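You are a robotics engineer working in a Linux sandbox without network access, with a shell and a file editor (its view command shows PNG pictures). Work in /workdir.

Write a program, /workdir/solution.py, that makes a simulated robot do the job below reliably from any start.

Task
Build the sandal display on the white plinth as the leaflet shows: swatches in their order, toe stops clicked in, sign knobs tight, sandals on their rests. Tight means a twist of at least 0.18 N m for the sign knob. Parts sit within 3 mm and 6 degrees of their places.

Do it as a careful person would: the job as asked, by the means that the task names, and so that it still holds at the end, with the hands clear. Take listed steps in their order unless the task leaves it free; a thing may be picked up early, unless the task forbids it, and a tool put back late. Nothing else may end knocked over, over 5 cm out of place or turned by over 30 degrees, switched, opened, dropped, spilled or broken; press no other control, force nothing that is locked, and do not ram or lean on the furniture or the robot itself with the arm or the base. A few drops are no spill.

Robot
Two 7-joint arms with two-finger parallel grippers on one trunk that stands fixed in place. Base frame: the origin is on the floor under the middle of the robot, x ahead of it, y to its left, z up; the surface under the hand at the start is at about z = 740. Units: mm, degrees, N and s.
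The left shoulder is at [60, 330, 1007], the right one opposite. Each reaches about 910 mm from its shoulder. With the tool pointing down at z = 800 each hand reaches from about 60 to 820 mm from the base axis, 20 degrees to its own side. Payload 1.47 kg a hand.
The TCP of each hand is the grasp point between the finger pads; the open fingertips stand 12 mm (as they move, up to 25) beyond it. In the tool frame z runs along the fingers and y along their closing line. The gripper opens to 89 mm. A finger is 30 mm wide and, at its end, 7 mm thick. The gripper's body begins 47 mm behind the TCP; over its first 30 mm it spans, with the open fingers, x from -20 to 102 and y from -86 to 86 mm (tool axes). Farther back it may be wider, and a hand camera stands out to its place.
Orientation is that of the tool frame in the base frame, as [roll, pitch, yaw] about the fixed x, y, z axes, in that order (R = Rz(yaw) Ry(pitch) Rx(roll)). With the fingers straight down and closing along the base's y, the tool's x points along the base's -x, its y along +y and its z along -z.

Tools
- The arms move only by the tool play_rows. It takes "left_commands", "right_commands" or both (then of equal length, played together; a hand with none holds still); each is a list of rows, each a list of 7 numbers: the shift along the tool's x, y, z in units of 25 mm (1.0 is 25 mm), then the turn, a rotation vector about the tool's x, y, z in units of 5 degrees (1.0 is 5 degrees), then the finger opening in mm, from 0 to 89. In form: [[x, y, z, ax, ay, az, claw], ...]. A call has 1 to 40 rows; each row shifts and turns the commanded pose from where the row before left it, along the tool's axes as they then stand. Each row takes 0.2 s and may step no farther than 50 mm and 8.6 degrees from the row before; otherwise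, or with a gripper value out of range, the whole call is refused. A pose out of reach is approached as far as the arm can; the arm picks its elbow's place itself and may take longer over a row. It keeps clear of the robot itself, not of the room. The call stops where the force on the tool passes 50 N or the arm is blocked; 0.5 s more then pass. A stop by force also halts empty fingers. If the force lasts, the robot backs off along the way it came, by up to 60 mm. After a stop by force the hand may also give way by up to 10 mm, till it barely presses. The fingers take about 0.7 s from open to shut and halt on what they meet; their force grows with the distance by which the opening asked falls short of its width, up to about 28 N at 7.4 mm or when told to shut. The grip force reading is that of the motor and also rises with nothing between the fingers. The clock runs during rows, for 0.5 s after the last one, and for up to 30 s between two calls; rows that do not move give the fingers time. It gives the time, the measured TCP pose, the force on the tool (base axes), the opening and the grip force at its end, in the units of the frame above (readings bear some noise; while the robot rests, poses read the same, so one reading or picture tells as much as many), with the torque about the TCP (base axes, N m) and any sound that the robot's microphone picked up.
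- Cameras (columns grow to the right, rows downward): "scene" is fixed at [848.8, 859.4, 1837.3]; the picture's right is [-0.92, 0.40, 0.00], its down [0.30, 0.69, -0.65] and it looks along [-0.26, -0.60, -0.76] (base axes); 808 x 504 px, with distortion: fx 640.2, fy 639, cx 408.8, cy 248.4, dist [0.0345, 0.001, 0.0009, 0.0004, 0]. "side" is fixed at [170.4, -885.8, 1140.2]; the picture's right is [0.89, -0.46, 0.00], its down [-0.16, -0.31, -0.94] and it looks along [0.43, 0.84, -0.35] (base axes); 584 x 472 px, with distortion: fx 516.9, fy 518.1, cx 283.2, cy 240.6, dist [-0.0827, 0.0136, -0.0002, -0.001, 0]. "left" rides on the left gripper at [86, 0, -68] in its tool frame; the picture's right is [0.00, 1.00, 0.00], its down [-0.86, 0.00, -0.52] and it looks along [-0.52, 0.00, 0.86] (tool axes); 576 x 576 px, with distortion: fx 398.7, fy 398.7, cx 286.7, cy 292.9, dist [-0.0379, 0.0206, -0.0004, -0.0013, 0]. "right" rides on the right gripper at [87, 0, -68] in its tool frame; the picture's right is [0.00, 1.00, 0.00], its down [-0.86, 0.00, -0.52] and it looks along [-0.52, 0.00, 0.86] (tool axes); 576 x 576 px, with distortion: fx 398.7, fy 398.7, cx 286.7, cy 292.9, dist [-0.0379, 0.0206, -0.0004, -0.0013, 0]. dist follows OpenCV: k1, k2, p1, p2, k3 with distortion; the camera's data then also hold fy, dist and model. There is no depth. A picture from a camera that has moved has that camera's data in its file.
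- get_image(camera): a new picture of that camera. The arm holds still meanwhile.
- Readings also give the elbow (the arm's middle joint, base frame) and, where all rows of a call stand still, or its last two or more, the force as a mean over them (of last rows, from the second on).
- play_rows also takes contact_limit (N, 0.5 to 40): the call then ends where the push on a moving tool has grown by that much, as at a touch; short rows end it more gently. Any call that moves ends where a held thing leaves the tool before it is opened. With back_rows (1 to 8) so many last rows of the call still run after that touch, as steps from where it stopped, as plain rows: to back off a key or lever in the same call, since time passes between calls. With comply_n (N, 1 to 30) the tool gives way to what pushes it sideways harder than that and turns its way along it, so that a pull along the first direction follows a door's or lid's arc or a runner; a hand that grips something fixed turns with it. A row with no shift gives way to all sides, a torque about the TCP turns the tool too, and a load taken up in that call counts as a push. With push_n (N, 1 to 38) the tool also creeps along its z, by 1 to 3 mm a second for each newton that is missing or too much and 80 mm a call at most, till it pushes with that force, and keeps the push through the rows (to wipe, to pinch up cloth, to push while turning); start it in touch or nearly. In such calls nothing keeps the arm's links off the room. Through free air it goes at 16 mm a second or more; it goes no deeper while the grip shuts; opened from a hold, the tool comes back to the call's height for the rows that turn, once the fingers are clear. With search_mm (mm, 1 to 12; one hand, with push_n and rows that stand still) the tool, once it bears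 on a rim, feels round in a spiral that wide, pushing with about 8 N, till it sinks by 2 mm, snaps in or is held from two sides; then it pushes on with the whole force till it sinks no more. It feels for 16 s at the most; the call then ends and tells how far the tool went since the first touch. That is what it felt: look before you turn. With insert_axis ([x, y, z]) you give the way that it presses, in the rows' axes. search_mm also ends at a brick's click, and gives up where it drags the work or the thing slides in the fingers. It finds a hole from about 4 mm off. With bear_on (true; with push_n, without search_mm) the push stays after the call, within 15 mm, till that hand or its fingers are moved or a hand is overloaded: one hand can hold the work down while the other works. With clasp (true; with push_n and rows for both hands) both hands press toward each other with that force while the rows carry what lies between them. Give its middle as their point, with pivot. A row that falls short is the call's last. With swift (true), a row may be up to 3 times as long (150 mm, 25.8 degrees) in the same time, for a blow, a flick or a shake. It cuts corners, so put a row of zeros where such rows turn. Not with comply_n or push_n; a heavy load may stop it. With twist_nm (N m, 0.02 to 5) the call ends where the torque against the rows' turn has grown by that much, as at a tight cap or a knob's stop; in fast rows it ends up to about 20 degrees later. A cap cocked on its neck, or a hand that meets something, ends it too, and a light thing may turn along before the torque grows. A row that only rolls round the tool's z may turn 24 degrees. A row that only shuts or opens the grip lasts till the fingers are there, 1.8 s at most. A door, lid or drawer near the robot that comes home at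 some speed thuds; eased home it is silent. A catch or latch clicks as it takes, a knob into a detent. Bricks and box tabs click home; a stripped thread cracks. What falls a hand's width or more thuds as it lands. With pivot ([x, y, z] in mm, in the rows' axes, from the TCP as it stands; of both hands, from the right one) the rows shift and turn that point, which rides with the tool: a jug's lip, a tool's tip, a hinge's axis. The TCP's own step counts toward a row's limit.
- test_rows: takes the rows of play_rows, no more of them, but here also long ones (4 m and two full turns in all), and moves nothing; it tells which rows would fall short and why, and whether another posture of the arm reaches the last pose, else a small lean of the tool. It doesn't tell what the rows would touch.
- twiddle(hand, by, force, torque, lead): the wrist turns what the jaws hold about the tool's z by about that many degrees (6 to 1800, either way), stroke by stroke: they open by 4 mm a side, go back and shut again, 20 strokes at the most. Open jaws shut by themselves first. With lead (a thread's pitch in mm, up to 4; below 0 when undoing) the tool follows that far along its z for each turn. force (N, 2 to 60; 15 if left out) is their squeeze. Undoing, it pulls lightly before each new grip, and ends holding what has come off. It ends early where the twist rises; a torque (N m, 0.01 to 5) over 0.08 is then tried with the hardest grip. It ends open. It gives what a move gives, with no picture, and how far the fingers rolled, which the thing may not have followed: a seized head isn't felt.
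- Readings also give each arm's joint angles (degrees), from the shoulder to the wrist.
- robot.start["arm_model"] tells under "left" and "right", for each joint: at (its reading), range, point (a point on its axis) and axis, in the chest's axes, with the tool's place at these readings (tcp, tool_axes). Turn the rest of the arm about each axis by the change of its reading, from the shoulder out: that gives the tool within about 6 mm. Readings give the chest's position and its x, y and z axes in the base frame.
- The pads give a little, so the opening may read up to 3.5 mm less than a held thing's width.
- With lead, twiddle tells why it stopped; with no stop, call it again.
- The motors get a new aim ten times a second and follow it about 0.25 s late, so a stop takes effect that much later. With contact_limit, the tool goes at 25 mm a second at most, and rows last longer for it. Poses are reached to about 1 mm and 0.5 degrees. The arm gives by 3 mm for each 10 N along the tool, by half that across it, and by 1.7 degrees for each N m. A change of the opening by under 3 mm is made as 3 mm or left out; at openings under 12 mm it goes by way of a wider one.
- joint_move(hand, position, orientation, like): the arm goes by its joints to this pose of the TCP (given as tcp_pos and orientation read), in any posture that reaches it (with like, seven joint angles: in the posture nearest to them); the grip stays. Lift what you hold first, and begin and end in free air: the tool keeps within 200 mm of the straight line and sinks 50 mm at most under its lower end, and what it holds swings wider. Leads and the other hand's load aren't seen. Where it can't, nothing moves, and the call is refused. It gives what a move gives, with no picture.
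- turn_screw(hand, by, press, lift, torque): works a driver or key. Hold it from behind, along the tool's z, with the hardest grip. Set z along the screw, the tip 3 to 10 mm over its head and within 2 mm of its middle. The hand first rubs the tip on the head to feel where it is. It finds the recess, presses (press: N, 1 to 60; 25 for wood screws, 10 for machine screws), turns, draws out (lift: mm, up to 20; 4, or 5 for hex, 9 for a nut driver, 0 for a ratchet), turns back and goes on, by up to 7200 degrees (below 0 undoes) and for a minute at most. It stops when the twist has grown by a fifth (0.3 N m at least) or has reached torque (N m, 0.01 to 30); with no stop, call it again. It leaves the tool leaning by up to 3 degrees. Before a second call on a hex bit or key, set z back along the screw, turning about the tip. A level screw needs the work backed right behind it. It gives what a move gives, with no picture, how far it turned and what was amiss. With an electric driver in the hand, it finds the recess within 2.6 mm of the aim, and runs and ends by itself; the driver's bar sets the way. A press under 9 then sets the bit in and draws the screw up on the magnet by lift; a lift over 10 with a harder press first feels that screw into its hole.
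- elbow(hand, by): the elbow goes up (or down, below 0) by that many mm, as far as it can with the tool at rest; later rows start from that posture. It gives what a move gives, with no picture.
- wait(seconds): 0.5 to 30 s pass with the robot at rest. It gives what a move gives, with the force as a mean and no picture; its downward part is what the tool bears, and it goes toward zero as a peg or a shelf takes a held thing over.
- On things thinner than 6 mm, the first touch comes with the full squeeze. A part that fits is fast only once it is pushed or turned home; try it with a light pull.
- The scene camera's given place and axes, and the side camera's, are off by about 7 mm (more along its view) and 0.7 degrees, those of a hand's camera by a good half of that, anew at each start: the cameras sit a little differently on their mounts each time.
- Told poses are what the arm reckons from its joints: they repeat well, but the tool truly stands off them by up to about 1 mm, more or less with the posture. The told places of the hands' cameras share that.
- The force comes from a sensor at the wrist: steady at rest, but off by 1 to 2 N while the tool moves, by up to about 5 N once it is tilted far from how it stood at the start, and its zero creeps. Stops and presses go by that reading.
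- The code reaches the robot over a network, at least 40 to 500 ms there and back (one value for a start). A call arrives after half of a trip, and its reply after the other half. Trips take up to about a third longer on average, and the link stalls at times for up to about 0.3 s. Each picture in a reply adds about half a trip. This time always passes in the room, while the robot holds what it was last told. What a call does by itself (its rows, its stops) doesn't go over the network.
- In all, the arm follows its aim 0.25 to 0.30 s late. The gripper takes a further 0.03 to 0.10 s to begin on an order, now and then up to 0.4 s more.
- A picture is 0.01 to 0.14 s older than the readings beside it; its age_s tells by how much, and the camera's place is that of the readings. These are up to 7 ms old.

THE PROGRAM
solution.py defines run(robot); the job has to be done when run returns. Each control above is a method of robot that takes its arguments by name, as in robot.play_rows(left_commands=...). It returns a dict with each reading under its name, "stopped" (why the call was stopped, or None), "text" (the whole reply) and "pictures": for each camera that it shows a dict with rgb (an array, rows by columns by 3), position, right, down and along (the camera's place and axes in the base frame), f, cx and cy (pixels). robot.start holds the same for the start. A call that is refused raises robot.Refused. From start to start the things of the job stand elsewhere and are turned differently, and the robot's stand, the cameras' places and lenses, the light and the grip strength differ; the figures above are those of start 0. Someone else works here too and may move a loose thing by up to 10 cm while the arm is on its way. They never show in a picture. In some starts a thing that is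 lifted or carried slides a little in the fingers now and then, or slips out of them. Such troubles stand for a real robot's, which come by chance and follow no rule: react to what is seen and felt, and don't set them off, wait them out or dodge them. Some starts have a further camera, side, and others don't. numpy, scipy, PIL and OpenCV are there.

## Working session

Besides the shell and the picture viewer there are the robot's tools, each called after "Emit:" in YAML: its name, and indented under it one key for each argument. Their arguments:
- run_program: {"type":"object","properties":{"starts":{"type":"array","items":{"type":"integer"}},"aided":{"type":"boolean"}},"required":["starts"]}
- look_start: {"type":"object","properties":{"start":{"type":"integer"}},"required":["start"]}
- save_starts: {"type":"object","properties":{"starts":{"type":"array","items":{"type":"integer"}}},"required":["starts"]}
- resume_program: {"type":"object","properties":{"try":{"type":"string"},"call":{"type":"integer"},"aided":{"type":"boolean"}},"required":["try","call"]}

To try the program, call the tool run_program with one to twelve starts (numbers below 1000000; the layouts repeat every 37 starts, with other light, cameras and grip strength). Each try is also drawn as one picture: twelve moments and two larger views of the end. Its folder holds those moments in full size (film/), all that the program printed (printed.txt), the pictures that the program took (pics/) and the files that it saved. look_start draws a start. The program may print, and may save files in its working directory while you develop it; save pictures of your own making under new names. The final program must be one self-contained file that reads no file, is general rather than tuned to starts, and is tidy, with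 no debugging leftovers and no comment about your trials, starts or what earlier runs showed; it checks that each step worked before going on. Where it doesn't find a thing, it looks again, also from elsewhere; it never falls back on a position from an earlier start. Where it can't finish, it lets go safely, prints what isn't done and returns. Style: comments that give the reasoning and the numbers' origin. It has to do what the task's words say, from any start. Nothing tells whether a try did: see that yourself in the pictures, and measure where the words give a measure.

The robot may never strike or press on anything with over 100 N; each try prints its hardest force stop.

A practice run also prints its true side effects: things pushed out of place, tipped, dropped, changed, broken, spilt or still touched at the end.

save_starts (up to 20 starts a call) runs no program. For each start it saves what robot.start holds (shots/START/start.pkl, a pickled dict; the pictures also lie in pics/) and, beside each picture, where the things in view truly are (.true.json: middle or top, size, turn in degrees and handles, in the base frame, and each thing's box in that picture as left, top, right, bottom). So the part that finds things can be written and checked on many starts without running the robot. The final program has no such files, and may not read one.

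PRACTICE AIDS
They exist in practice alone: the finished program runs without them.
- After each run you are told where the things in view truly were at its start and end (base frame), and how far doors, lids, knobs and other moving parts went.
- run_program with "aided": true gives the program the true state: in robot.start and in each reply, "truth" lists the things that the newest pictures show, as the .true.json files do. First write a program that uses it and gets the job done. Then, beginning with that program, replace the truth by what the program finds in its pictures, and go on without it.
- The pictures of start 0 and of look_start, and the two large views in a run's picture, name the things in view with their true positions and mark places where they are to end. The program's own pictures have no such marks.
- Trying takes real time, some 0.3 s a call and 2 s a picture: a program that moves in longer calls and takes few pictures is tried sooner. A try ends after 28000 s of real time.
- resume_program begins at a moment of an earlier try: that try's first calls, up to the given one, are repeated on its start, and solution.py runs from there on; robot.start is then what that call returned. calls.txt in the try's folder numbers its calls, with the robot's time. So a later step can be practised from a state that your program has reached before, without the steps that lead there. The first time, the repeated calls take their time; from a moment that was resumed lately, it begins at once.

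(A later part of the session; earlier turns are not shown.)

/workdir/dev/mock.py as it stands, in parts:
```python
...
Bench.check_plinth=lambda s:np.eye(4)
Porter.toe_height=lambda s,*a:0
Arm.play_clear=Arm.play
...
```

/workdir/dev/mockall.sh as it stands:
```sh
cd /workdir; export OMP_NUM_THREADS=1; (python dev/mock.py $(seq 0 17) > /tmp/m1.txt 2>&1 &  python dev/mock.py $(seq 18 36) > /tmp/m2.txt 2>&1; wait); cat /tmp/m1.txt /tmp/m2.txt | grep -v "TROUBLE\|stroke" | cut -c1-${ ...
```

```bash
cd /workdir; cat src/e_arm.py
```

```text
# ----------------------------------------------------------------------------------------------
# Moving. Ways are planned round the known things and put to test_rows before they are played.
# ----------------------------------------------------------------------------------------------

ROW_MM, ROW_DEGREES = 48.0, 8.3        # just under the 50 mm and 8.6 degrees that a row may take
WIDE_OPEN = 89.0
AT_EASE = np.array([-46.0, -25, 0, 117, 0, 86, 0])     # either arm's joints, with the hand out to its own side


class Trouble(Exception):
    """A step did not go as planned; the caller may look again and retry."""


class Lost(Trouble):
    """A part was not found anywhere on the table."""


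class Stance:
    """A tool pose as position, tilt and a heading that is not wrapped, so that it tells the way round."""

    def __init__(self, p, heading, tilt):
        self.p, self.heading, self.tilt = np.asarray(p, float), heading, tilt

    @staticmethod
    def near(T, heading):
        own, tilt = heading_and_tilt(T)
        return Stance(T[:3, 3], heading + wrap(own - heading), tilt)

    def at(self, p):
        return Stance(p, self.heading, self.tilt)

    def vector(self):
        """A degree counts as 3 mm: what it moves the hand's body, which lies some 170 mm behind the TCP."""
        return np.r_[self.p, 3 * self.heading, 3 * self.tilt[:2]]

    @staticmethod
    def of(vector):
        return Stance(vector[:3], vector[3] / 3, np.r_[vector[4:] / 3, 0])

    def turn_to(self, other):
        """The most that the tool turns on the way; the two motions add up the more, the more it is tilted."""
        about, over = abs(other.heading - self.heading), np.linalg.norm(other.tilt - self.tilt)
        lean = np.radians(min(90, max(np.linalg.norm(self.tilt), np.linalg.norm(other.tilt))))
        return np.sqrt(about ** 2 + over ** 2 + 2 * about * over * np.sin(lean))

    def seconds_to(self, other):
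        return 0.2 * max(np.linalg.norm(other.p - self.p) / ROW_MM, self.turn_to(other) / ROW_DEGREES)

    def poses_to(self, other, mm, degrees):
        """The poses on the straight way there, at most so far apart, without this one."""
        count = int(np.ceil(max(np.linalg.norm(other.p - self.p) / mm, self.turn_to(other) / degrees, 1)))
        t = np.arange(1, count + 1)[:, None] / count
        headings = self.heading + t[:, 0] * (other.heading - self.heading)
        return pose(self.p + t * (other.p - self.p), spin(self.tilt + t * (other.tilt - self.tilt)) @ tool_axes(headings))


def rows_through(start, poses, opening):
    steps = inverse(np.concatenate([[start], poses[:-1]])) @ poses
    return np.c_[steps[:, :3, 3] / 25, spin_of(steps[:, :3, :3]) / 5, np.full(len(steps), opening)].tolist()


class Link:
    """The calls to the robot, and its latest readings."""

    def __init__(self, robot):
        self.robot, self.reading, self.snaps = robot, dict(robot.start), 0

    def call(self, name, **arguments):
        try:
            reply = getattr(self.robot, name)(**arguments)
        except self.robot.Refused as refusal:
            raise Trouble(f'{name} was refused: {refusal}') from None
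        self.reading.update(reply)
        self.snaps += 'heard: snap' in reply['text']
        trace(name, arguments, reply)  #DEV
        return reply


class Arm:
    def __init__(self, link, name, surroundings):
        self.link, self.name, self.side = link, name, 1 if name == 'left' else -1
        self.surroundings, start = surroundings, link.robot.start
        model = start['arm_model'][name]
        self.chain = Chain(model, pose(start['chest position'], np.transpose(start['chest axes'])))
        self.shoulder = self.chain.points[0]
        self.roll_sign = -np.sign(np.dot(model['axis'][6], model['tool_axes'][2]))
        self.seat = Seat()
        self.opening = WIDE_OPEN
        self.part, self.held = None, None      # what it holds, and that part's pose in the tool frame
        self.span = 0.0                        # how wide that part is
        self.seats, self.fallback = [], None   # where it may slide to if it slips, and where it goes after trouble

    def read(self, what):
        return np.array(self.link.reading[f'{self.name}_{what}'], float)

    def told(self):
        return pose(self.read('tcp_pos'), Rotation.from_euler('xyz', self.read('orientation'), degrees=True).as_matrix())

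    def tool(self):
        return shifted(self.told(), self.seat.offset)

    def width(self):
        return float(self.read('gripper_width'))

    def holds(self):
        """The opening reads up to 3.5 mm less than the width of a held thing."""
        return max(self.span - 4.0, 0.6) < self.width() < self.span + 2.0

    def bearing(self, p):
        return np.degrees(np.arctan2(p[..., 1] - self.shoulder[1], p[..., 0] - self.shoulder[0]))

    def stance(self):
        """The last joint tells which way round the hand has come to its heading."""
        T = self.tool()
        return Stance.near(T, self.bearing(T[:3, 3]) + self.roll_sign * self.read('joint angles')[6])

    def stances(self, T):
        """The ways round to a pose: one, or two where the last joint comes near its ends."""
        roll, bearing = Posture(self.shoulder, T[None]).roll[0], self.bearing(T[:3, 3])
        rolls = [roll] + ([roll - 360 * np.sign(roll)] if abs(roll) > 165 else [])
        return [Stance.near(T, bearing + r) for r in rolls]

    def body(self, tool, hand, elbow=None):
        """The whole arm at a pose, with room to spare, for the other arm to keep clear of."""
        posture = Posture(self.shoulder, tool[None])
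        elbow = posture.elbow if elbow is None else elbow[None]
        return np.vstack([moved(hand, tool), limb_boxes(self.shoulder[None], elbow, (70, 70)),
                          limb_boxes(elbow, posture.wrist, (78, 70))])

    def own_boxes(self):
        return self.body(self.tool(), hand_boxes(self.width()), self.read('elbow'))

    def hand(self):
        """The boxes of the hand as it is, with what it holds."""
        load = [moved(self.part.shape.boxes, self.held)] if self.part else []
        return np.vstack([hand_boxes(self.width())] + load)

    def room(self, poses, hand, obstacles):
        """Clearance and strain of the arm with these hand boxes at each of the poses."""
        posture = Posture(self.shoulder, poses)
        boxes = np.concatenate([moved(hand, poses), posture.boxes()[:, None]], axis=1)
        return clearance(boxes, obstacles), posture.strain()

    def route(self, start, goal, leaving, arriving, obstacles):
        """The lowest free way: out of the one place, across, and into the other. None if there is none.

        leaving and arriving are the hand's boxes; the fingers may move after the way's first leg.
        Low ways keep a drop harmless. Across, 12 mm of room allow for corners that the arm cuts."""
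        def free(a, b, need=12.0, hand=arriving):
            gaps, strain = self.room(a.poses_to(b, 15, 5), hand, obstacles)
            return gaps.min() >= need and np.isfinite(strain).all()

        def exits(end, height, hand):
            rise = height - end.p[2]
            if rise < 1:
                return [end]
            here = end.poses_to(end, 1, 1)
            need = min(4.0, self.room(here, hand, obstacles)[0][0] - 0.5)
            inward = unit((self.shoulder - end.p) * (1, 1, 0))
            ways = [Z, here[0, :3, 2] / min(here[0, 2, 2], -0.4), Z + 0.6 * inward, Z + 1.5 * inward]
            tops = (end.at(end.p + rise * way) for way in ways)
            return [top for top in tops if free(end, top, need, hand)][:2]

        if self.room(start.poses_to(start, 1, 1), arriving, obstacles)[0][0] > 4 and free(start, goal):
            return [start, start, goal]
        base = max(start.p[2], goal.p[2])
        for height in base + np.array([0, 20, 45, 75, 110, 150, 200, 260, 320]):
            entries = exits(goal, height, arriving)
            for a in exits(start, height, leaving) if entries else ():
                if self.room(a.poses_to(a, 1, 1), arriving, obstacles)[0][0] < 4:
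                    continue
                for b in entries:
                    if free(a, b):
                        return [start, a, b, goal]
                    middle = (a.p + b.p) / 2
                    middle[:2] = self.shoulder[:2] + 420 * unit((middle - self.shoulder)[:2])
                    via = Stance(middle, (a.heading + b.heading) / 2, (a.tilt + b.tilt) / 2)
                    if free(a, via) and free(via, b):
                        return [start, a, via, b, goal]
        return None

    def detour(self, start, goal, leaving, arriving, obstacles, tries):
        """A way where the plain ones are blocked: two random trees grow from its ends till they meet."""
        ends = np.array([start.vector(), goal.vector()])
        tight, strain = np.stack([self.room(end.poses_to(end, 1, 1), hand, obstacles)
                                  for end, hand in ((start, leaving), (goal, arriving))], axis=1)
        if np.isinf(strain[1]):
            return None

        def advance(a, b):
            """The last free point on the straight way from a to b. The room asked for grows away from the ends."""
            poses = Stance.of(a).poses_to(Stance.of(b), 10, 3.5)
            points = np.linspace(a, b, len(poses) + 1)
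            need = np.minimum(9, tight - 0.7 + 0.1 * np.linalg.norm(points[1:] - ends[:, None], axis=2)).min(0)
            gaps, strain = self.room(poses, leaving if (a == ends[0]).all() else arriving, obstacles)
            return points[np.cumprod((gaps >= need) & np.isfinite(strain)).sum()]

        def grow(tree, toward):
            """A tree is a list of ways from its root; this adds one and returns it."""
            way = tree[np.linalg.norm([way[-1] - toward for way in tree], axis=1).argmin()]
            point = advance(way[-1], toward)
            if (point != way[-1]).any() and (way is not trees[0][0] or fingers_fit(point)):
                tree.append(way + [point])
                return tree[-1]
            return way

        def fingers_fit(point):
            return self.room(Stance.of(point).poses_to(Stance.of(point), 1, 1), arriving, obstacles)[0][0] > 4

        trees, dice = [[[end]] for end in ends], np.random.default_rng(tries)
        for k in range(tries):
            own, other = trees[k % 2], trees[1 - k % 2]
            near = own[dice.integers(len(own))][-1] if dice.random() < 0.7 else dice.dirichlet((1, 1)) @ ends
            first = grow(own, near + dice.normal((0, 0, 30, 0, 0, 0), (70, 70, 50, 60, 35, 35)) * dice.uniform(0.4, 1.6))
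            second = grow(other, first[-1])
            if (first[-1] == second[-1]).all():
                points = (first + second[-2::-1])[::1 if k % 2 == 0 else -1]
                way = points[:2]
                while way[-1] is not points[-1]:               # leave out every corner that can be cut
                    at = next(i for i, point in enumerate(points) if point is way[-1])
                    way.append(next((point for point in points[:at + 1:-1] if (advance(way[-1], point) == point).all()),
                                    points[at + 1]))
                return [Stance.of(point) for point in way]
        return None

    def reaches(self, way):
        """Whether the arm can follow these stances, the first of which is its present one."""
        for mm, degrees in ((150, 25), (300, 50)):
            poses = np.concatenate([a.poses_to(b, mm, degrees) for a, b in zip(way, way[1:]) if a is not b])
            if len(poses) <= 40:
                break
        try:
            reply = self.link.robot.test_rows(**{f'{self.name}_commands': rows_through(self.tool(), poses, self.opening)})
        except self.link.robot.Refused:
            return False
        return 'fall short' not in reply['text']

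    def play(self, rows, **options):
        for at in range(0, len(rows), 40):
            reply = self.link.call('play_rows', **{f'{self.name}_commands': rows[at:at + 40]}, **options)
            if reply['stopped']:
                break
        return reply

    def play_clear(self, rows, **options):
        """Ways are planned for a raised elbow. Where it would have sunk so far that the forearm comes
        near something, stop and raise it; the forearm's box has some 8 mm to spare."""
        for room in (3, -8, -8, -8):
            gaps = clearance(self.chain.forearms(self.read('joint angles'), rows)[:, None], self.surroundings())
            tight = np.nonzero(gaps[1:] < min(room, gaps[0] - 1))[0]
            if not len(tight):
                return self.play(rows, **options)
            log('  forearm', self.name, gaps.round().astype(int).tolist())  #DEV
            free, rows = rows[:max(tight[0] - 1, 0)], rows[max(tight[0] - 1, 0):]
            if free and self.play(free + [[0.0] * 6 + free[-1][6:]] * 2, **options)['stopped']:
                return self.link.reading
            self.raise_elbow(0)
        raise Trouble(f'the {self.name} forearm would meet something')

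    def still(self, count=1):
        return [[0.0] * 6 + [float(self.opening)]] * count

    def follow(self, way, opening=None):
        """Play a way. Still rows at each corner let the arm, which lags by 0.3 s, catch up.

        The arm swings its elbow round as the hand turns, so long turns pause to raise it again."""
        rows, last, turn = [], self.tool(), 0.0
        for leg, (a, b) in enumerate(zip(way, way[1:])):
            if leg == 1 and opening not in (None, self.opening):
                self.opening = opening
                rows += self.still()
            if a.seconds_to(b) < 1e-4:
                continue
            poses = a.poses_to(b, ROW_MM, ROW_DEGREES)
            for piece in np.array_split(poses, max(1, int(np.ceil(a.turn_to(b) / 130)))):
                rows += rows_through(last, piece, self.opening) + self.still(2)
                last, turn = piece[-1], turn + a.turn_to(b) * len(piece) / len(poses)
                if turn > 50:
                    self.play_to(rows, last)
                    self.raise_elbow()
                    rows, turn = [], 0.0
        if rows:
            self.play_to(rows, last)

    def play_to(self, rows, T):
        stopped = self.play_clear(rows)['stopped']
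        if stopped or np.linalg.norm((self.tool() - T)[:3, 3]) > 15:
            raise Trouble(f"the {self.name} arm did not get there: {stopped or 'it fell short'}")

    def twisted(self):
        """Rows turn the joints as little as they can, so in time the wrist or the shoulder may come to
        stand flipped. It then soon meets its end, and only a move by the joints turns it back."""
        return np.abs(self.read('joint angles')[[0, 2, 4]]).max() > 125

    def untwist(self, obstacles):
        """Turn all joints evenly to an easy posture, if that way is free; short legs keep the arm to it."""
        angles = np.linspace(self.read('joint angles'), AT_EASE, 21)
        points, axes, tools = map(np.array, zip(*map(self.chain.at, angles)))
        forearms = forearm_boxes(points[:, 3], points[:, 5], axes[:, 5])[:, None]
        gaps = clearance(np.concatenate([moved(self.hand(), tools), forearms], axis=1), obstacles, 40)
        log('untwist', self.name, angles[0].round(), gaps.min().round())  #DEV
        if self.part or gaps.min() < 35:
            return
        for joints, tool in zip(angles[4::4], tools[4::4]):
            turn = Rotation.from_matrix(tool[:3, :3]).as_euler('xyz', degrees=True)
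            with contextlib.suppress(Trouble):         # a leg is refused where the arm would meet the trunk
                self.link.call('joint_move', hand=self.name, position=tool[:3, 3].tolist(), orientation=turn.tolist(),
                               like=joints.tolist())
                continue
            return

    def raise_elbow(self, slack=20):
        sunk = Posture(self.shoulder, self.tool()[None]).elbow[0, 2] - self.read('elbow')[2]
        if sunk > slack:
            self.link.call('elbow', hand=self.name, by=float(max(sunk, 5)))

    def straight_to(self, T, mm=ROW_MM, **options):
        """A short straight move from the measured pose."""
        here = self.stance()
        poses = here.poses_to(Stance.near(T, here.heading), mm, ROW_DEGREES * min(1.0, mm / 15))
        return self.play_clear(rows_through(self.tool(), poses, self.opening) + self.still(), **options)

    def settle(self, T, within=0.4):
        """Take out what a move has missed; each landing scatters by some tenths of a millimetre."""
        for _ in range(3):
            miss = inverse(self.tool()) @ T
            if np.linalg.norm(miss[:3, 3]) < within and np.linalg.norm(spin_of(miss[:3, :3])) < within:
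                return
            self.straight_to(T)

    def shift_rows(self, by, mm):
        count = max(1, int(np.ceil(np.linalg.norm(by) / mm)))
        return [[*(self.tool()[:3, :3].T @ by / count / 25).tolist(), 0.0, 0.0, 0.0, float(self.opening)]] * count

    def shift(self, by, mm=ROW_MM, **options):
        """Shift the commanded pose, in base axes."""
        return self.play(self.shift_rows(np.asarray(by, float), mm), **options)

    def press(self, direction, newtons, **options):
        return self.play(self.still(4), push_n=newtons, insert_axis=(self.tool()[:3, :3].T @ direction).tolist(), **options)

    def grip(self, opening):
        self.opening = float(np.clip(opening, 0, WIDE_OPEN))
        return self.play(self.still(2))

    def view(self):
        reply = self.link.call('get_image', camera=self.name)
        return View(reply['pictures'][self.name], self.told(), self.width(), self.seat)
```

```bash
cd /workdir; sed -i 's/^Porter.toe_height=lambda s,\*a:0/Porter.toe_height=lambda s,*a:0\nBuilder.ticket_lean=lambda s:0/' dev/mock.py; (bash dev/mockall.sh > /tmp/mockall.txt 2>&1 &) ; cat src/a_geometry.py src/b_models.py
```

```text
import contextlib
import copy
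import functools
import itertools

import cv2
import numpy as np
from scipy.optimize import linear_sum_assignment
from scipy.spatial import ConvexHull
from scipy.spatial.transform import Rotation

# ----------------------------------------------------------------------------------------------
# Geometry. Poses are 4x4 matrices in mm; most helpers also take stacks of them.
# ----------------------------------------------------------------------------------------------

X, Y, Z = np.eye(3)


def unit(v):
    v = np.asarray(v, float)
    return v / np.maximum(np.linalg.norm(v, axis=-1, keepdims=True), 1e-9)


def wrap(degrees):
    return (degrees + 180.0) % 360.0 - 180.0


def angle(a, b):
    return np.degrees(np.arccos(np.clip((unit(a) * unit(b)).sum(-1), -1, 1)))


def spin(vector):
    """Rotation matrix of a rotation vector in degrees."""
    return Rotation.from_rotvec(np.asarray(vector, float), degrees=True).as_matrix()


def spin_of(R):
    return Rotation.from_matrix(R).as_rotvec(degrees=True)


def pose(p=(0, 0, 0), R=np.eye(3)):
    p, R = np.asarray(p, float), np.asarray(R, float)
    T = np.zeros(np.broadcast_shapes(p.shape[:-1], R.shape[:-2]) + (4, 4))
    T[..., :3, :3], T[..., :3, 3], T[..., 3, 3] = R, p, 1
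    return T


def inverse(T):
    return np.linalg.inv(T)


def apply(T, points):
    return np.asarray(points, float) @ T[:3, :3].T + T[:3, 3]


def shifted(T, by):
    return pose(T[..., :3, 3] + by, T[..., :3, :3])


def turned(T, R, about):
    """T after the rotation R about a point, both given in the base frame."""
    return pose(about + R @ (T[:3, 3] - about), R @ T[:3, :3])


def swing(a, b):
    """Rotation vector of the shortest turn that takes direction a to direction b."""
    return unit(np.cross(a, b)) * np.asarray(angle(a, b))[..., None]


def yaw_of(T):
    return np.degrees(np.arctan2(T[..., 1, 0], T[..., 0, 0]))


def box(x, y, z, frame=np.eye(4)):
    """A list of one box, from its ranges in a frame. A box is 5 rows: middle, half sizes, axes."""
    limits = np.sort(np.array([x, y, z], float), axis=1)
    half = (limits[:, 1] - limits[:, 0]) / 2
    return np.array([[apply(frame, limits.mean(1)), half, *frame[:3, :3].T]])


def drum(radius, z):
    """Four boxes whose union is the octagon round an upright cylinder."""
    side = radius * np.tan(np.pi / 8)
    return np.vstack([box((-radius, radius), (-side, side), z, pose(R=spin(Z * a)))
                      for a in (0, 45, 90, 135)])


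def moved(boxes, T):
    """The boxes at pose T; a stack of n poses gives n lists."""
    out = boxes @ np.swapaxes(T[..., None, :3, :3], -1, -2)
    out[..., 0, :] += T[..., None, :3, 3]
    out[..., 1, :] = boxes[:, 1]
    return out


def grown(boxes, by):
    out = boxes.copy()
    out[..., 1, :] = np.maximum(out[..., 1, :] + by, 0.05)
    return out


def corners(boxes):
    signs = np.array([[x, y, z] for x in (-1, 1) for y in (-1, 1) for z in (-1, 1)])
    return boxes[:, None, 0] + (signs * boxes[:, None, 1]) @ boxes[:, 2:]


def box_gaps(a, b):
    """Gap between paired boxes by their 15 separating axes; below 0 they overlap."""
    R = a[:, 2:] @ np.swapaxes(b[:, 2:], 1, 2)
    t = np.einsum('nij,nj->ni', a[:, 2:], b[:, 0] - a[:, 0])
    size, ha, hb = np.abs(R), a[:, 1], b[:, 1]
    faces_a = np.abs(t) - ha - np.einsum('nij,nj->ni', size, hb)
    faces_b = np.abs(np.einsum('nij,ni->nj', R, t)) - hb - np.einsum('nij,ni->nj', size, ha)
    i, j = [1, 2, 0], [2, 0, 1]
    edges = (np.abs(t[:, j, None] * R[:, i] - t[:, i, None] * R[:, j])
             - ha[:, i, None] * size[:, j] - ha[:, j, None] * size[:, i]
             - hb[:, None, i] * size[:, :, j] - hb[:, None, j] * size[:, :, i])
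    sine = np.sqrt(np.maximum(1 - R * R, 1e-9))
    edges = np.where(sine > 0.05, edges / sine, -np.inf)
    return np.maximum(np.maximum(faces_a.max(1), faces_b.max(1)), edges.max((1, 2)))


def clearance(movers, obstacles, cap=25.0):
    """For each of n lists of boxes, its least gap to the obstacles, counted up to cap."""
    out = np.full(len(movers), float(cap))
    if not len(movers) or not len(obstacles):
        return out
    flat = movers.reshape(-1, 5, 3)
    span, reach = (np.einsum('ni,nij->nj', b[:, 1], np.abs(b[:, 2:])) for b in (flat, obstacles))
    near = np.ones((len(flat), len(obstacles)), bool)
    for k in range(3):
        near &= np.abs(flat[:, None, 0, k] - obstacles[:, 0, k]) < span[:, None, k] + reach[:, k] + cap
    i, j = np.nonzero(near)
    for at in range(0, len(i), 50000):
        part = slice(at, at + 50000)
        np.minimum.at(out, i[part] // movers.shape[1], box_gaps(flat[i[part]], obstacles[j[part]]))
    return out


def ray_lengths(origins, directions, boxes):
    """How many times its direction vector each ray runs till it meets a box (inf if never)."""
    if not len(boxes):
        return np.full(len(directions), np.inf)
    axes = boxes[:, 2:].reshape(-1, 3).T
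    start = (np.atleast_2d(origins) @ axes).reshape(-1, len(boxes), 3)
    start = start - np.einsum('kij,kj->ki', boxes[:, 2:], boxes[:, 0])
    step = (directions @ axes).reshape(-1, len(boxes), 3)
    step = np.where(np.abs(step) < 1e-9, 1e-9, step)
    middle, half = -start / step, boxes[:, 1] / np.abs(step)
    enter, leave = (middle - half).max(2), (middle + half).min(2)
    return np.where((enter < leave) & (leave > 0), np.maximum(enter, 0), np.inf).min(1)

# ----------------------------------------------------------------------------------------------
# Models of the kit. All sizes are the parts' own, measured in close-up pictures and by touch.
# A part's frame has its origin in the middle of its foot and z up, as it sits in the display.
# ----------------------------------------------------------------------------------------------


def ring(radius, z, at=(0, 0), count=24):
    a = np.arange(count) * 2 * np.pi / count
    return np.c_[at[0] + radius * np.cos(a), at[1] + radius * np.sin(a), np.full(count, z)]


def oblong(x, y, z, at=(0, 0)):
    """The corners, counter-clockwise, of a level rectangle with the half sizes x and y."""
    return np.array([[at[0] + i * x, at[1] + j * y, z] for i, j in ((1, -1), (1, 1), (-1, 1), (-1, -1))])


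def hull_planes(points):
    return np.unique(ConvexHull(points).equations.round(4), axis=0)


class Solid:
    """A body stretched over a stack of outlines, as edges with the faces to either side."""

    def __init__(self, outlines, colour=None):
        v = np.array(outlines, float)
        after = np.roll(v, -1, axis=1)
        side = unit(np.cross(after[1:] - v[:-1], v[1:] - after[:-1]))
        caps = [np.tile(unit(np.cross(v[k], after[k]).sum(0)) * sign, (1, v.shape[1], 1))
                for k, sign in ((0, -1), (-1, 1))]
        faces = np.vstack([caps[0], side, caps[1]])
        groups = ((v, v[:-1]), (after, v[1:]), (faces[:-1], side), (faces[1:], np.roll(side, 1, axis=1)))
        self.start, self.end, self.face_a, self.face_b = (np.vstack(g).reshape(-1, 3) for g in groups)
        self.sharp = angle(self.face_a, self.face_b) > 50
        self.colour, self.hole = colour, False
        self.planes = hull_planes(v.reshape(-1, 3))            # what lies behind these is hidden


class Band(Solid):
    """A strap: an arch between two outlines. It is open, so its rims count as outlines on its face."""

    def __init__(self, first, second, colour):
        super().__init__([first, second], colour)
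        count = len(first)
        near, far = slice(0, count), slice(count, 2 * count)
        self.face_a[near], self.face_b[far] = self.face_b[near], self.face_a[far]
        self.start[far], self.end[far] = self.end[far].copy(), self.start[far].copy()
        for name in ('start', 'end', 'face_a', 'face_b', 'sharp'):
            setattr(self, name, np.delete(getattr(self, name), [count - 1, 2 * count - 1], axis=0))


class Mark:
    """An outline on a face, counter-clockwise as seen from outside: a hole's rim, for one."""

    def __init__(self, outline, colour=None):
        self.start = np.array(outline, float)
        self.end = np.roll(self.start, -1, axis=0)
        self.face_a = self.face_b = np.tile(unit(np.cross(self.start, self.end).sum(0)), (len(self.start), 1))
        self.sharp = np.ones(len(self.start), bool)
        self.colour, self.hole, self.planes = colour, colour is None, None


def turned_solid(profile, colour):
    return Solid([ring(radius, z) for radius, z in profile], colour)


def block(x, y, z, colour=None, at=(0, 0)):
    return Solid([oblong(x, y, z[0], at), oblong(x, y, z[1], at)], colour)


class Shape:
    """What the cameras match (points along the edges) and what the planner avoids (boxes).

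    Parts that come in pairs share one shape, which tells that either may stand in for the other."""

    def __init__(self, pieces, boxes, spacing=2.5):
        self.pieces, self.boxes = pieces, boxes
        rows = []
        for index, piece in enumerate(pieces):
            for a, b, *faces, sharp in zip(piece.start, piece.end, piece.face_a, piece.face_b, piece.sharp):
                count = max(1, round(np.linalg.norm(b - a) / spacing))
                rows += [[*(a + (b - a) * (k + 0.5) / count), *((b - a) / count), *faces[0], *faces[1],
                          sharp, piece.hole, index] for k in range(count)]
        rows = np.array(rows)
        self.points, self.steps, self.face_a, self.face_b = np.split(rows[:, :12], 4, axis=1)
        self.sharp, self.hole, self.piece = rows[:, 12] > 0, rows[:, 13] > 0, rows[:, 14].astype(int)
        self.mark = self.sharp & (self.face_a == self.face_b).all(1)
        self.vertices = np.vstack([piece.start for piece in pieces])
        self.middle = (self.vertices.min(0) + self.vertices.max(0)) / 2
        self.size = np.ptp(self.vertices, axis=0)


# The kit's frame lies in the middle of the plinth's top, x away from the robot, y to its left.
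BOARD_Z, TABLE_Z = -16.0, -25.0
BOARD_X, BOARD_Y = (-169.0, 189.0), (-439.0, 439.0)
WELLS = [(59.0 - 46 * k, 122.4) for k in range(5)]            # from far to near
RECESS = (-132.0, -114.3)
POST_Y, POLE_X, POLE_Y = 50.0, 138.5, 118.0
RACK_Y, PEG_Y = 410.0, 325.0
SEAT_DEPTH = 8.0                                              # of the wells and the recess


TABLE_TOP = box((-197, 560), (-900, 472), (-55, TABLE_Z))


def plinth_shape():
    pieces = [block(155, 145, (BOARD_Z, 0), 'white'), Mark(oblong(12.4, 25.4, 0, RECESS))]
    pieces += [Mark(ring(13.4, 0, well)) for well in WELLS]
    for side in (1, -1):
        pieces += [Mark(oblong(8.3, 8.3, 22.5, (0, side * POST_Y))),
                   Mark(oblong(6.3, 6.3, 27, (POLE_X, side * POLE_Y)))]
    return Shape(pieces, box((-155, 155), (-145, 145), (-40, 0)), spacing=4)


def fixture_boxes():
    """Table, board, plinth with its sockets, and the racks and stands that the parts come in."""
    boxes = [box((-600, 900), (-1200, 1200), (-100, TABLE_Z)), box(BOARD_X, BOARD_Y, (-40, BOARD_Z)),
             box((-155, 155), (-145, 145), (-40, 0)),
             box((143.5, 151), (240, 369), (-40, -2)), box((166, 173.5), (240, 369), (-40, -2)),
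             box((-157, -133), (378, 436), (-40, -2))]
    for side in (1, -1):
        for x, y, half, top in ((0, POST_Y, 12, 22.5), (POLE_X, POLE_Y, 10, 27),
                                (-9.5, PEG_Y, 14, -4), (-9.5, PEG_Y, 4.5, 12)):
            boxes.append(box((x - half, x + half), (side * y - half, side * y + half), (-40, top)))
        boxes.append(box((-59, 99), (side * RACK_Y - 16, side * RACK_Y + 16), (-40, 6)))
    return np.vstack(boxes)


def floor_height(x, y):
    """Height of table, board or plinth at places in the kit's frame."""
    on_board = (x > BOARD_X[0]) & (x < BOARD_X[1]) & (y > BOARD_Y[0]) & (y < BOARD_Y[1])
    return np.select([(np.abs(x) < 155) & (np.abs(y) < 145), on_board], [0.0, BOARD_Z], TABLE_Z)


def swatch_shape(colour):
    """A drum with a chamfered foot and a domed top."""
    profile = [(11.5, 0), (12.85, 1.3), (12.85, 19.5), (11.7, 22.2), (8.85, 23.2), (3.2, 23.9)]
    return Shape([turned_solid(profile, colour)], drum(13, (0, 24)), spacing=1.5)


def holder_shape():
    return Shape([block(11.8, 24.8, (0, 26), 'black'), Mark(oblong(1.3, 22.5, 26))],
                 box((-12, 12), (-25, 25), (0, 26)))


def ticket_shape():
    return Shape([block(1, 22, (0, 42), 'yellow')], box((-1, 1), (-22, 22), (0, 42)))


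def post_shape(height):
    return Shape([block(8, 8, (0, height)), block(4.5, 4.5, (height, height + 18))],
                 np.vstack([box((-8, 8), (-8, 8), (0, height)), box((-4.5, 4.5), (-4.5, 4.5), (height, height + 18))]))


@functools.cache
def pole_shape():
    rod = Solid([ring(2.5, z, count=12) for z in (134, 205)])
    return Shape([block(6, 6, (0, 134)), rod],
                 np.vstack([box((-6, 6), (-6, 6), (0, 134)), box((-2.5, 2.5), (-2.5, 2.5), (134, 205))]), spacing=4)


REST_SLOPE, REST_KINK = 10.4, -115.0


def rest_top(x):
    """Height of a rest's top over the foot of its boss: a slope that ends in a level toe."""
    return 26.0 + np.maximum(x, REST_KINK) * np.tan(np.radians(REST_SLOPE))


TOE_HOLE = np.array([-127.0, 0.0, rest_top(-127.0)])


@functools.cache
def rest_shape():
    def on_top(outline, by=0.0):
        return np.c_[outline[:, :2], rest_top(outline[:, 0]) + by]

    corner = ring(22, 0, count=20)
    outline = np.vstack([corner[:6] + (78.2, 5, 0), (REST_KINK, 27, 0), corner[5:11] + (-118.4, 5, 0),
                         corner[10:16] + (-118.4, -5, 0), (REST_KINK, -27, 0),
                         corner[[15, 16, 17, 18, 19, 0]] + (78.2, -5, 0)])
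    plate = Solid([on_top(outline, -8.2), on_top(outline)], 'brown')
    plate.planes = hull_planes(plate.start[plate.start[:, 0] >= REST_KINK])
    pieces = [plate, block(15.5, 15.5, (0, 15), 'brown'),
              Mark(on_top(oblong(5, 5, 0))), Mark(on_top(ring(3.1, 0, TOE_HOLE, 12)))]
    boxes = [box((-118, 102), (-27, 27), (-8, 0), pose((0, 0, rest_top(0)), spin(Y * -REST_SLOPE))),
             box((-140, -112), (-27, 27), (TOE_HOLE[2] - 8, TOE_HOLE[2])), box((-15.5, 15.5), (-15.5, 15.5), (0, 20))]
    return Shape(pieces, np.vstack(boxes), spacing=4)


STOP_HEIGHT = 24.4


@functools.cache
def stop_shape():
    """The origin is at the shoulder, which comes to lie on the rest; the pin points down.

    Brass mirrors what is near it, so its edges are matched without regard to colour."""
    profiles = [(6.4, 0), (6.4, 20), (3.8, STOP_HEIGHT)], [(1.8, -7.8), (2.7, -6.2), (2.7, 0)]
    return Shape([turned_solid(profile, None) for profile in profiles],
                 np.vstack([drum(6.4, (0, STOP_HEIGHT)), box((-3, 3), (-3, 3), (-7.8, 0))]), spacing=1.5)


def sign_shape():
    holes = [Mark(ring(3.5, 56, (0, side * POLE_Y), 12)) for side in (1, -1)]
    holes += [Mark(ring(3.5, 0, (0, side * POLE_Y), 12)[::-1]) for side in (1, -1)]
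    return Shape([block(7, 132, (0, 56), 'teal')] + holes, box((-7, 7), (-132, 132), (0, 56)), spacing=5)


@functools.cache
def knob_shape():
    pieces = [turned_solid([(13.3, 6), (13.3, 19.4), (12.7, 20)], 'black'), turned_solid([(7.5, 0), (7.5, 6)], 'black'),
              Mark(ring(3.1, 20, count=12)), Mark(ring(3.1, 0, count=12)[::-1])]
    return Shape(pieces, np.vstack([drum(13.4, (6, 20)), drum(7.5, (0, 6))]), spacing=2)


# The left sandal's insole, counter-clockwise from the toe's tip, and its height along x.
INSOLE = np.array([(-113, -9), (-110, -17.5), (-102.5, -25.5), (-91.5, -31), (-77, -34.5), (-61, -36.5), (-44, -35.5),
                   (-31, -32.5), (-16, -27), (-1, -22), (17, -20.5), (34, -22), (54, -25), (90, -24.5), (101, -19),
                   (108.5, -11.5), (112, -0.5), (108.5, 12), (99.5, 18.5), (87, 23), (49, 27), (14, 30.5), (-1, 32),
                   (-21, 35), (-41, 36.5), (-61, 35), (-77, 31), (-92, 23.5), (-103, 14.5), (-111, 2)])
INSOLE_HEIGHT = ((-112, -60, 20, 112), (11, 8, 13.4, 16))
# The edges of its two straps: x at the inner foot, x at the outer foot, y of both feet, height.
STRAPS = np.array([[(-74.4, -69.5, -37.1, 35.4, 34.2), (-42.9, -37.5, -37, 35.8, 40.4)],
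                   [(-25.8, -23.6, -23.5, 33.3, 46.7), (10.5, 13, -23.7, 33.2, 51)]])


def sandal_waist(side):
    """Behind the straps the sole's edges run parallel, 51 mm apart and 5 degrees askew."""
    return pose((33, 1.8 * side, 0), spin(Z * -4.6 * side))


def sandal_shape(side):
    """The sandal of the left rest (side 1) or its mirror image for the right one (side -1)."""
    def mirrored(outline):
        return (outline * (1, side, 1))[::side]

    def arch(x_in, x_out, y_in, y_out, height):
        a = np.radians(np.linspace(0, 180, 15))
        across = (1 + np.sign(np.cos(a)) * np.abs(np.cos(a)) ** 0.83) / 2
        return mirrored(np.c_[x_in + (x_out - x_in) * across, y_in + (y_out - y_in) * across,
                              14 + (height - 14) * np.abs(np.sin(a)) ** 0.83])

    pieces = [Mark(mirrored(np.c_[INSOLE, np.interp(INSOLE[:, 0], *INSOLE_HEIGHT)]), 'tan')]
    pieces += [Band(arch(*front), arch(*back), 'white') for front, back in STRAPS]
    boxes = [box(x, np.multiply(y, side), z) for x, y, z in (
        ((-115, -92), (-33, 25), (0, 11)), ((-92, -20), (-39, 39), (0, 11)), ((-20, 14), (-29, 36), (0, 14)),
        ((56, 115), (-27, 28), (0, 16)), ((-74, -37), (-37, 36), (11, 40)), ((-26, 13), (-24, 33), (11, 51)))]
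    return Shape(pieces, np.vstack(boxes + [box((-23, 23), (-26, 26), (0, 15), sandal_waist(side))]), spacing=4)


# The swatches' colours as the leaflet prints them.
PRINTED = dict(blue=(48, 58, 84), red=(120, 54, 46), green=(64, 79, 47), black=(40, 37, 33), yellow=(136, 105, 48))


def on_leaflet(across, up):
    """Points of the leaflet's face, from shares of its 424 x 302 mm; it leans back by 29.5 degrees."""
    across, up = np.broadcast_arrays(across, up)
    return np.c_[302 * up * np.sin(np.radians(29.5)), 424 * (0.5 - across), 302 * up * np.cos(np.radians(29.5))]


def leaflet_shape():
    """Its edge, the dark plan "from above" and some of the frames round its steps."""
    pieces = [Mark(on_leaflet((left, right, right, left), (low, low, high, high))) for left, right, low, high in (
        (0.7095, 0.865, 0.0335, 0.2665), (0, 1, 0, 1), (0.023, 0.215, 0.027, 0.9), (0.407, 0.6, 0.321, 0.9),
        (0.6, 0.978, 0.027, 0.321), (0.023, 0.791, 0.611, 0.9))]
    for piece in pieces[1:]:
        piece.hole = False
    return Shape(pieces, box((0, 150), (-212, 212), (0, 302), pose(R=spin(Y * 29.5))), spacing=8)
```

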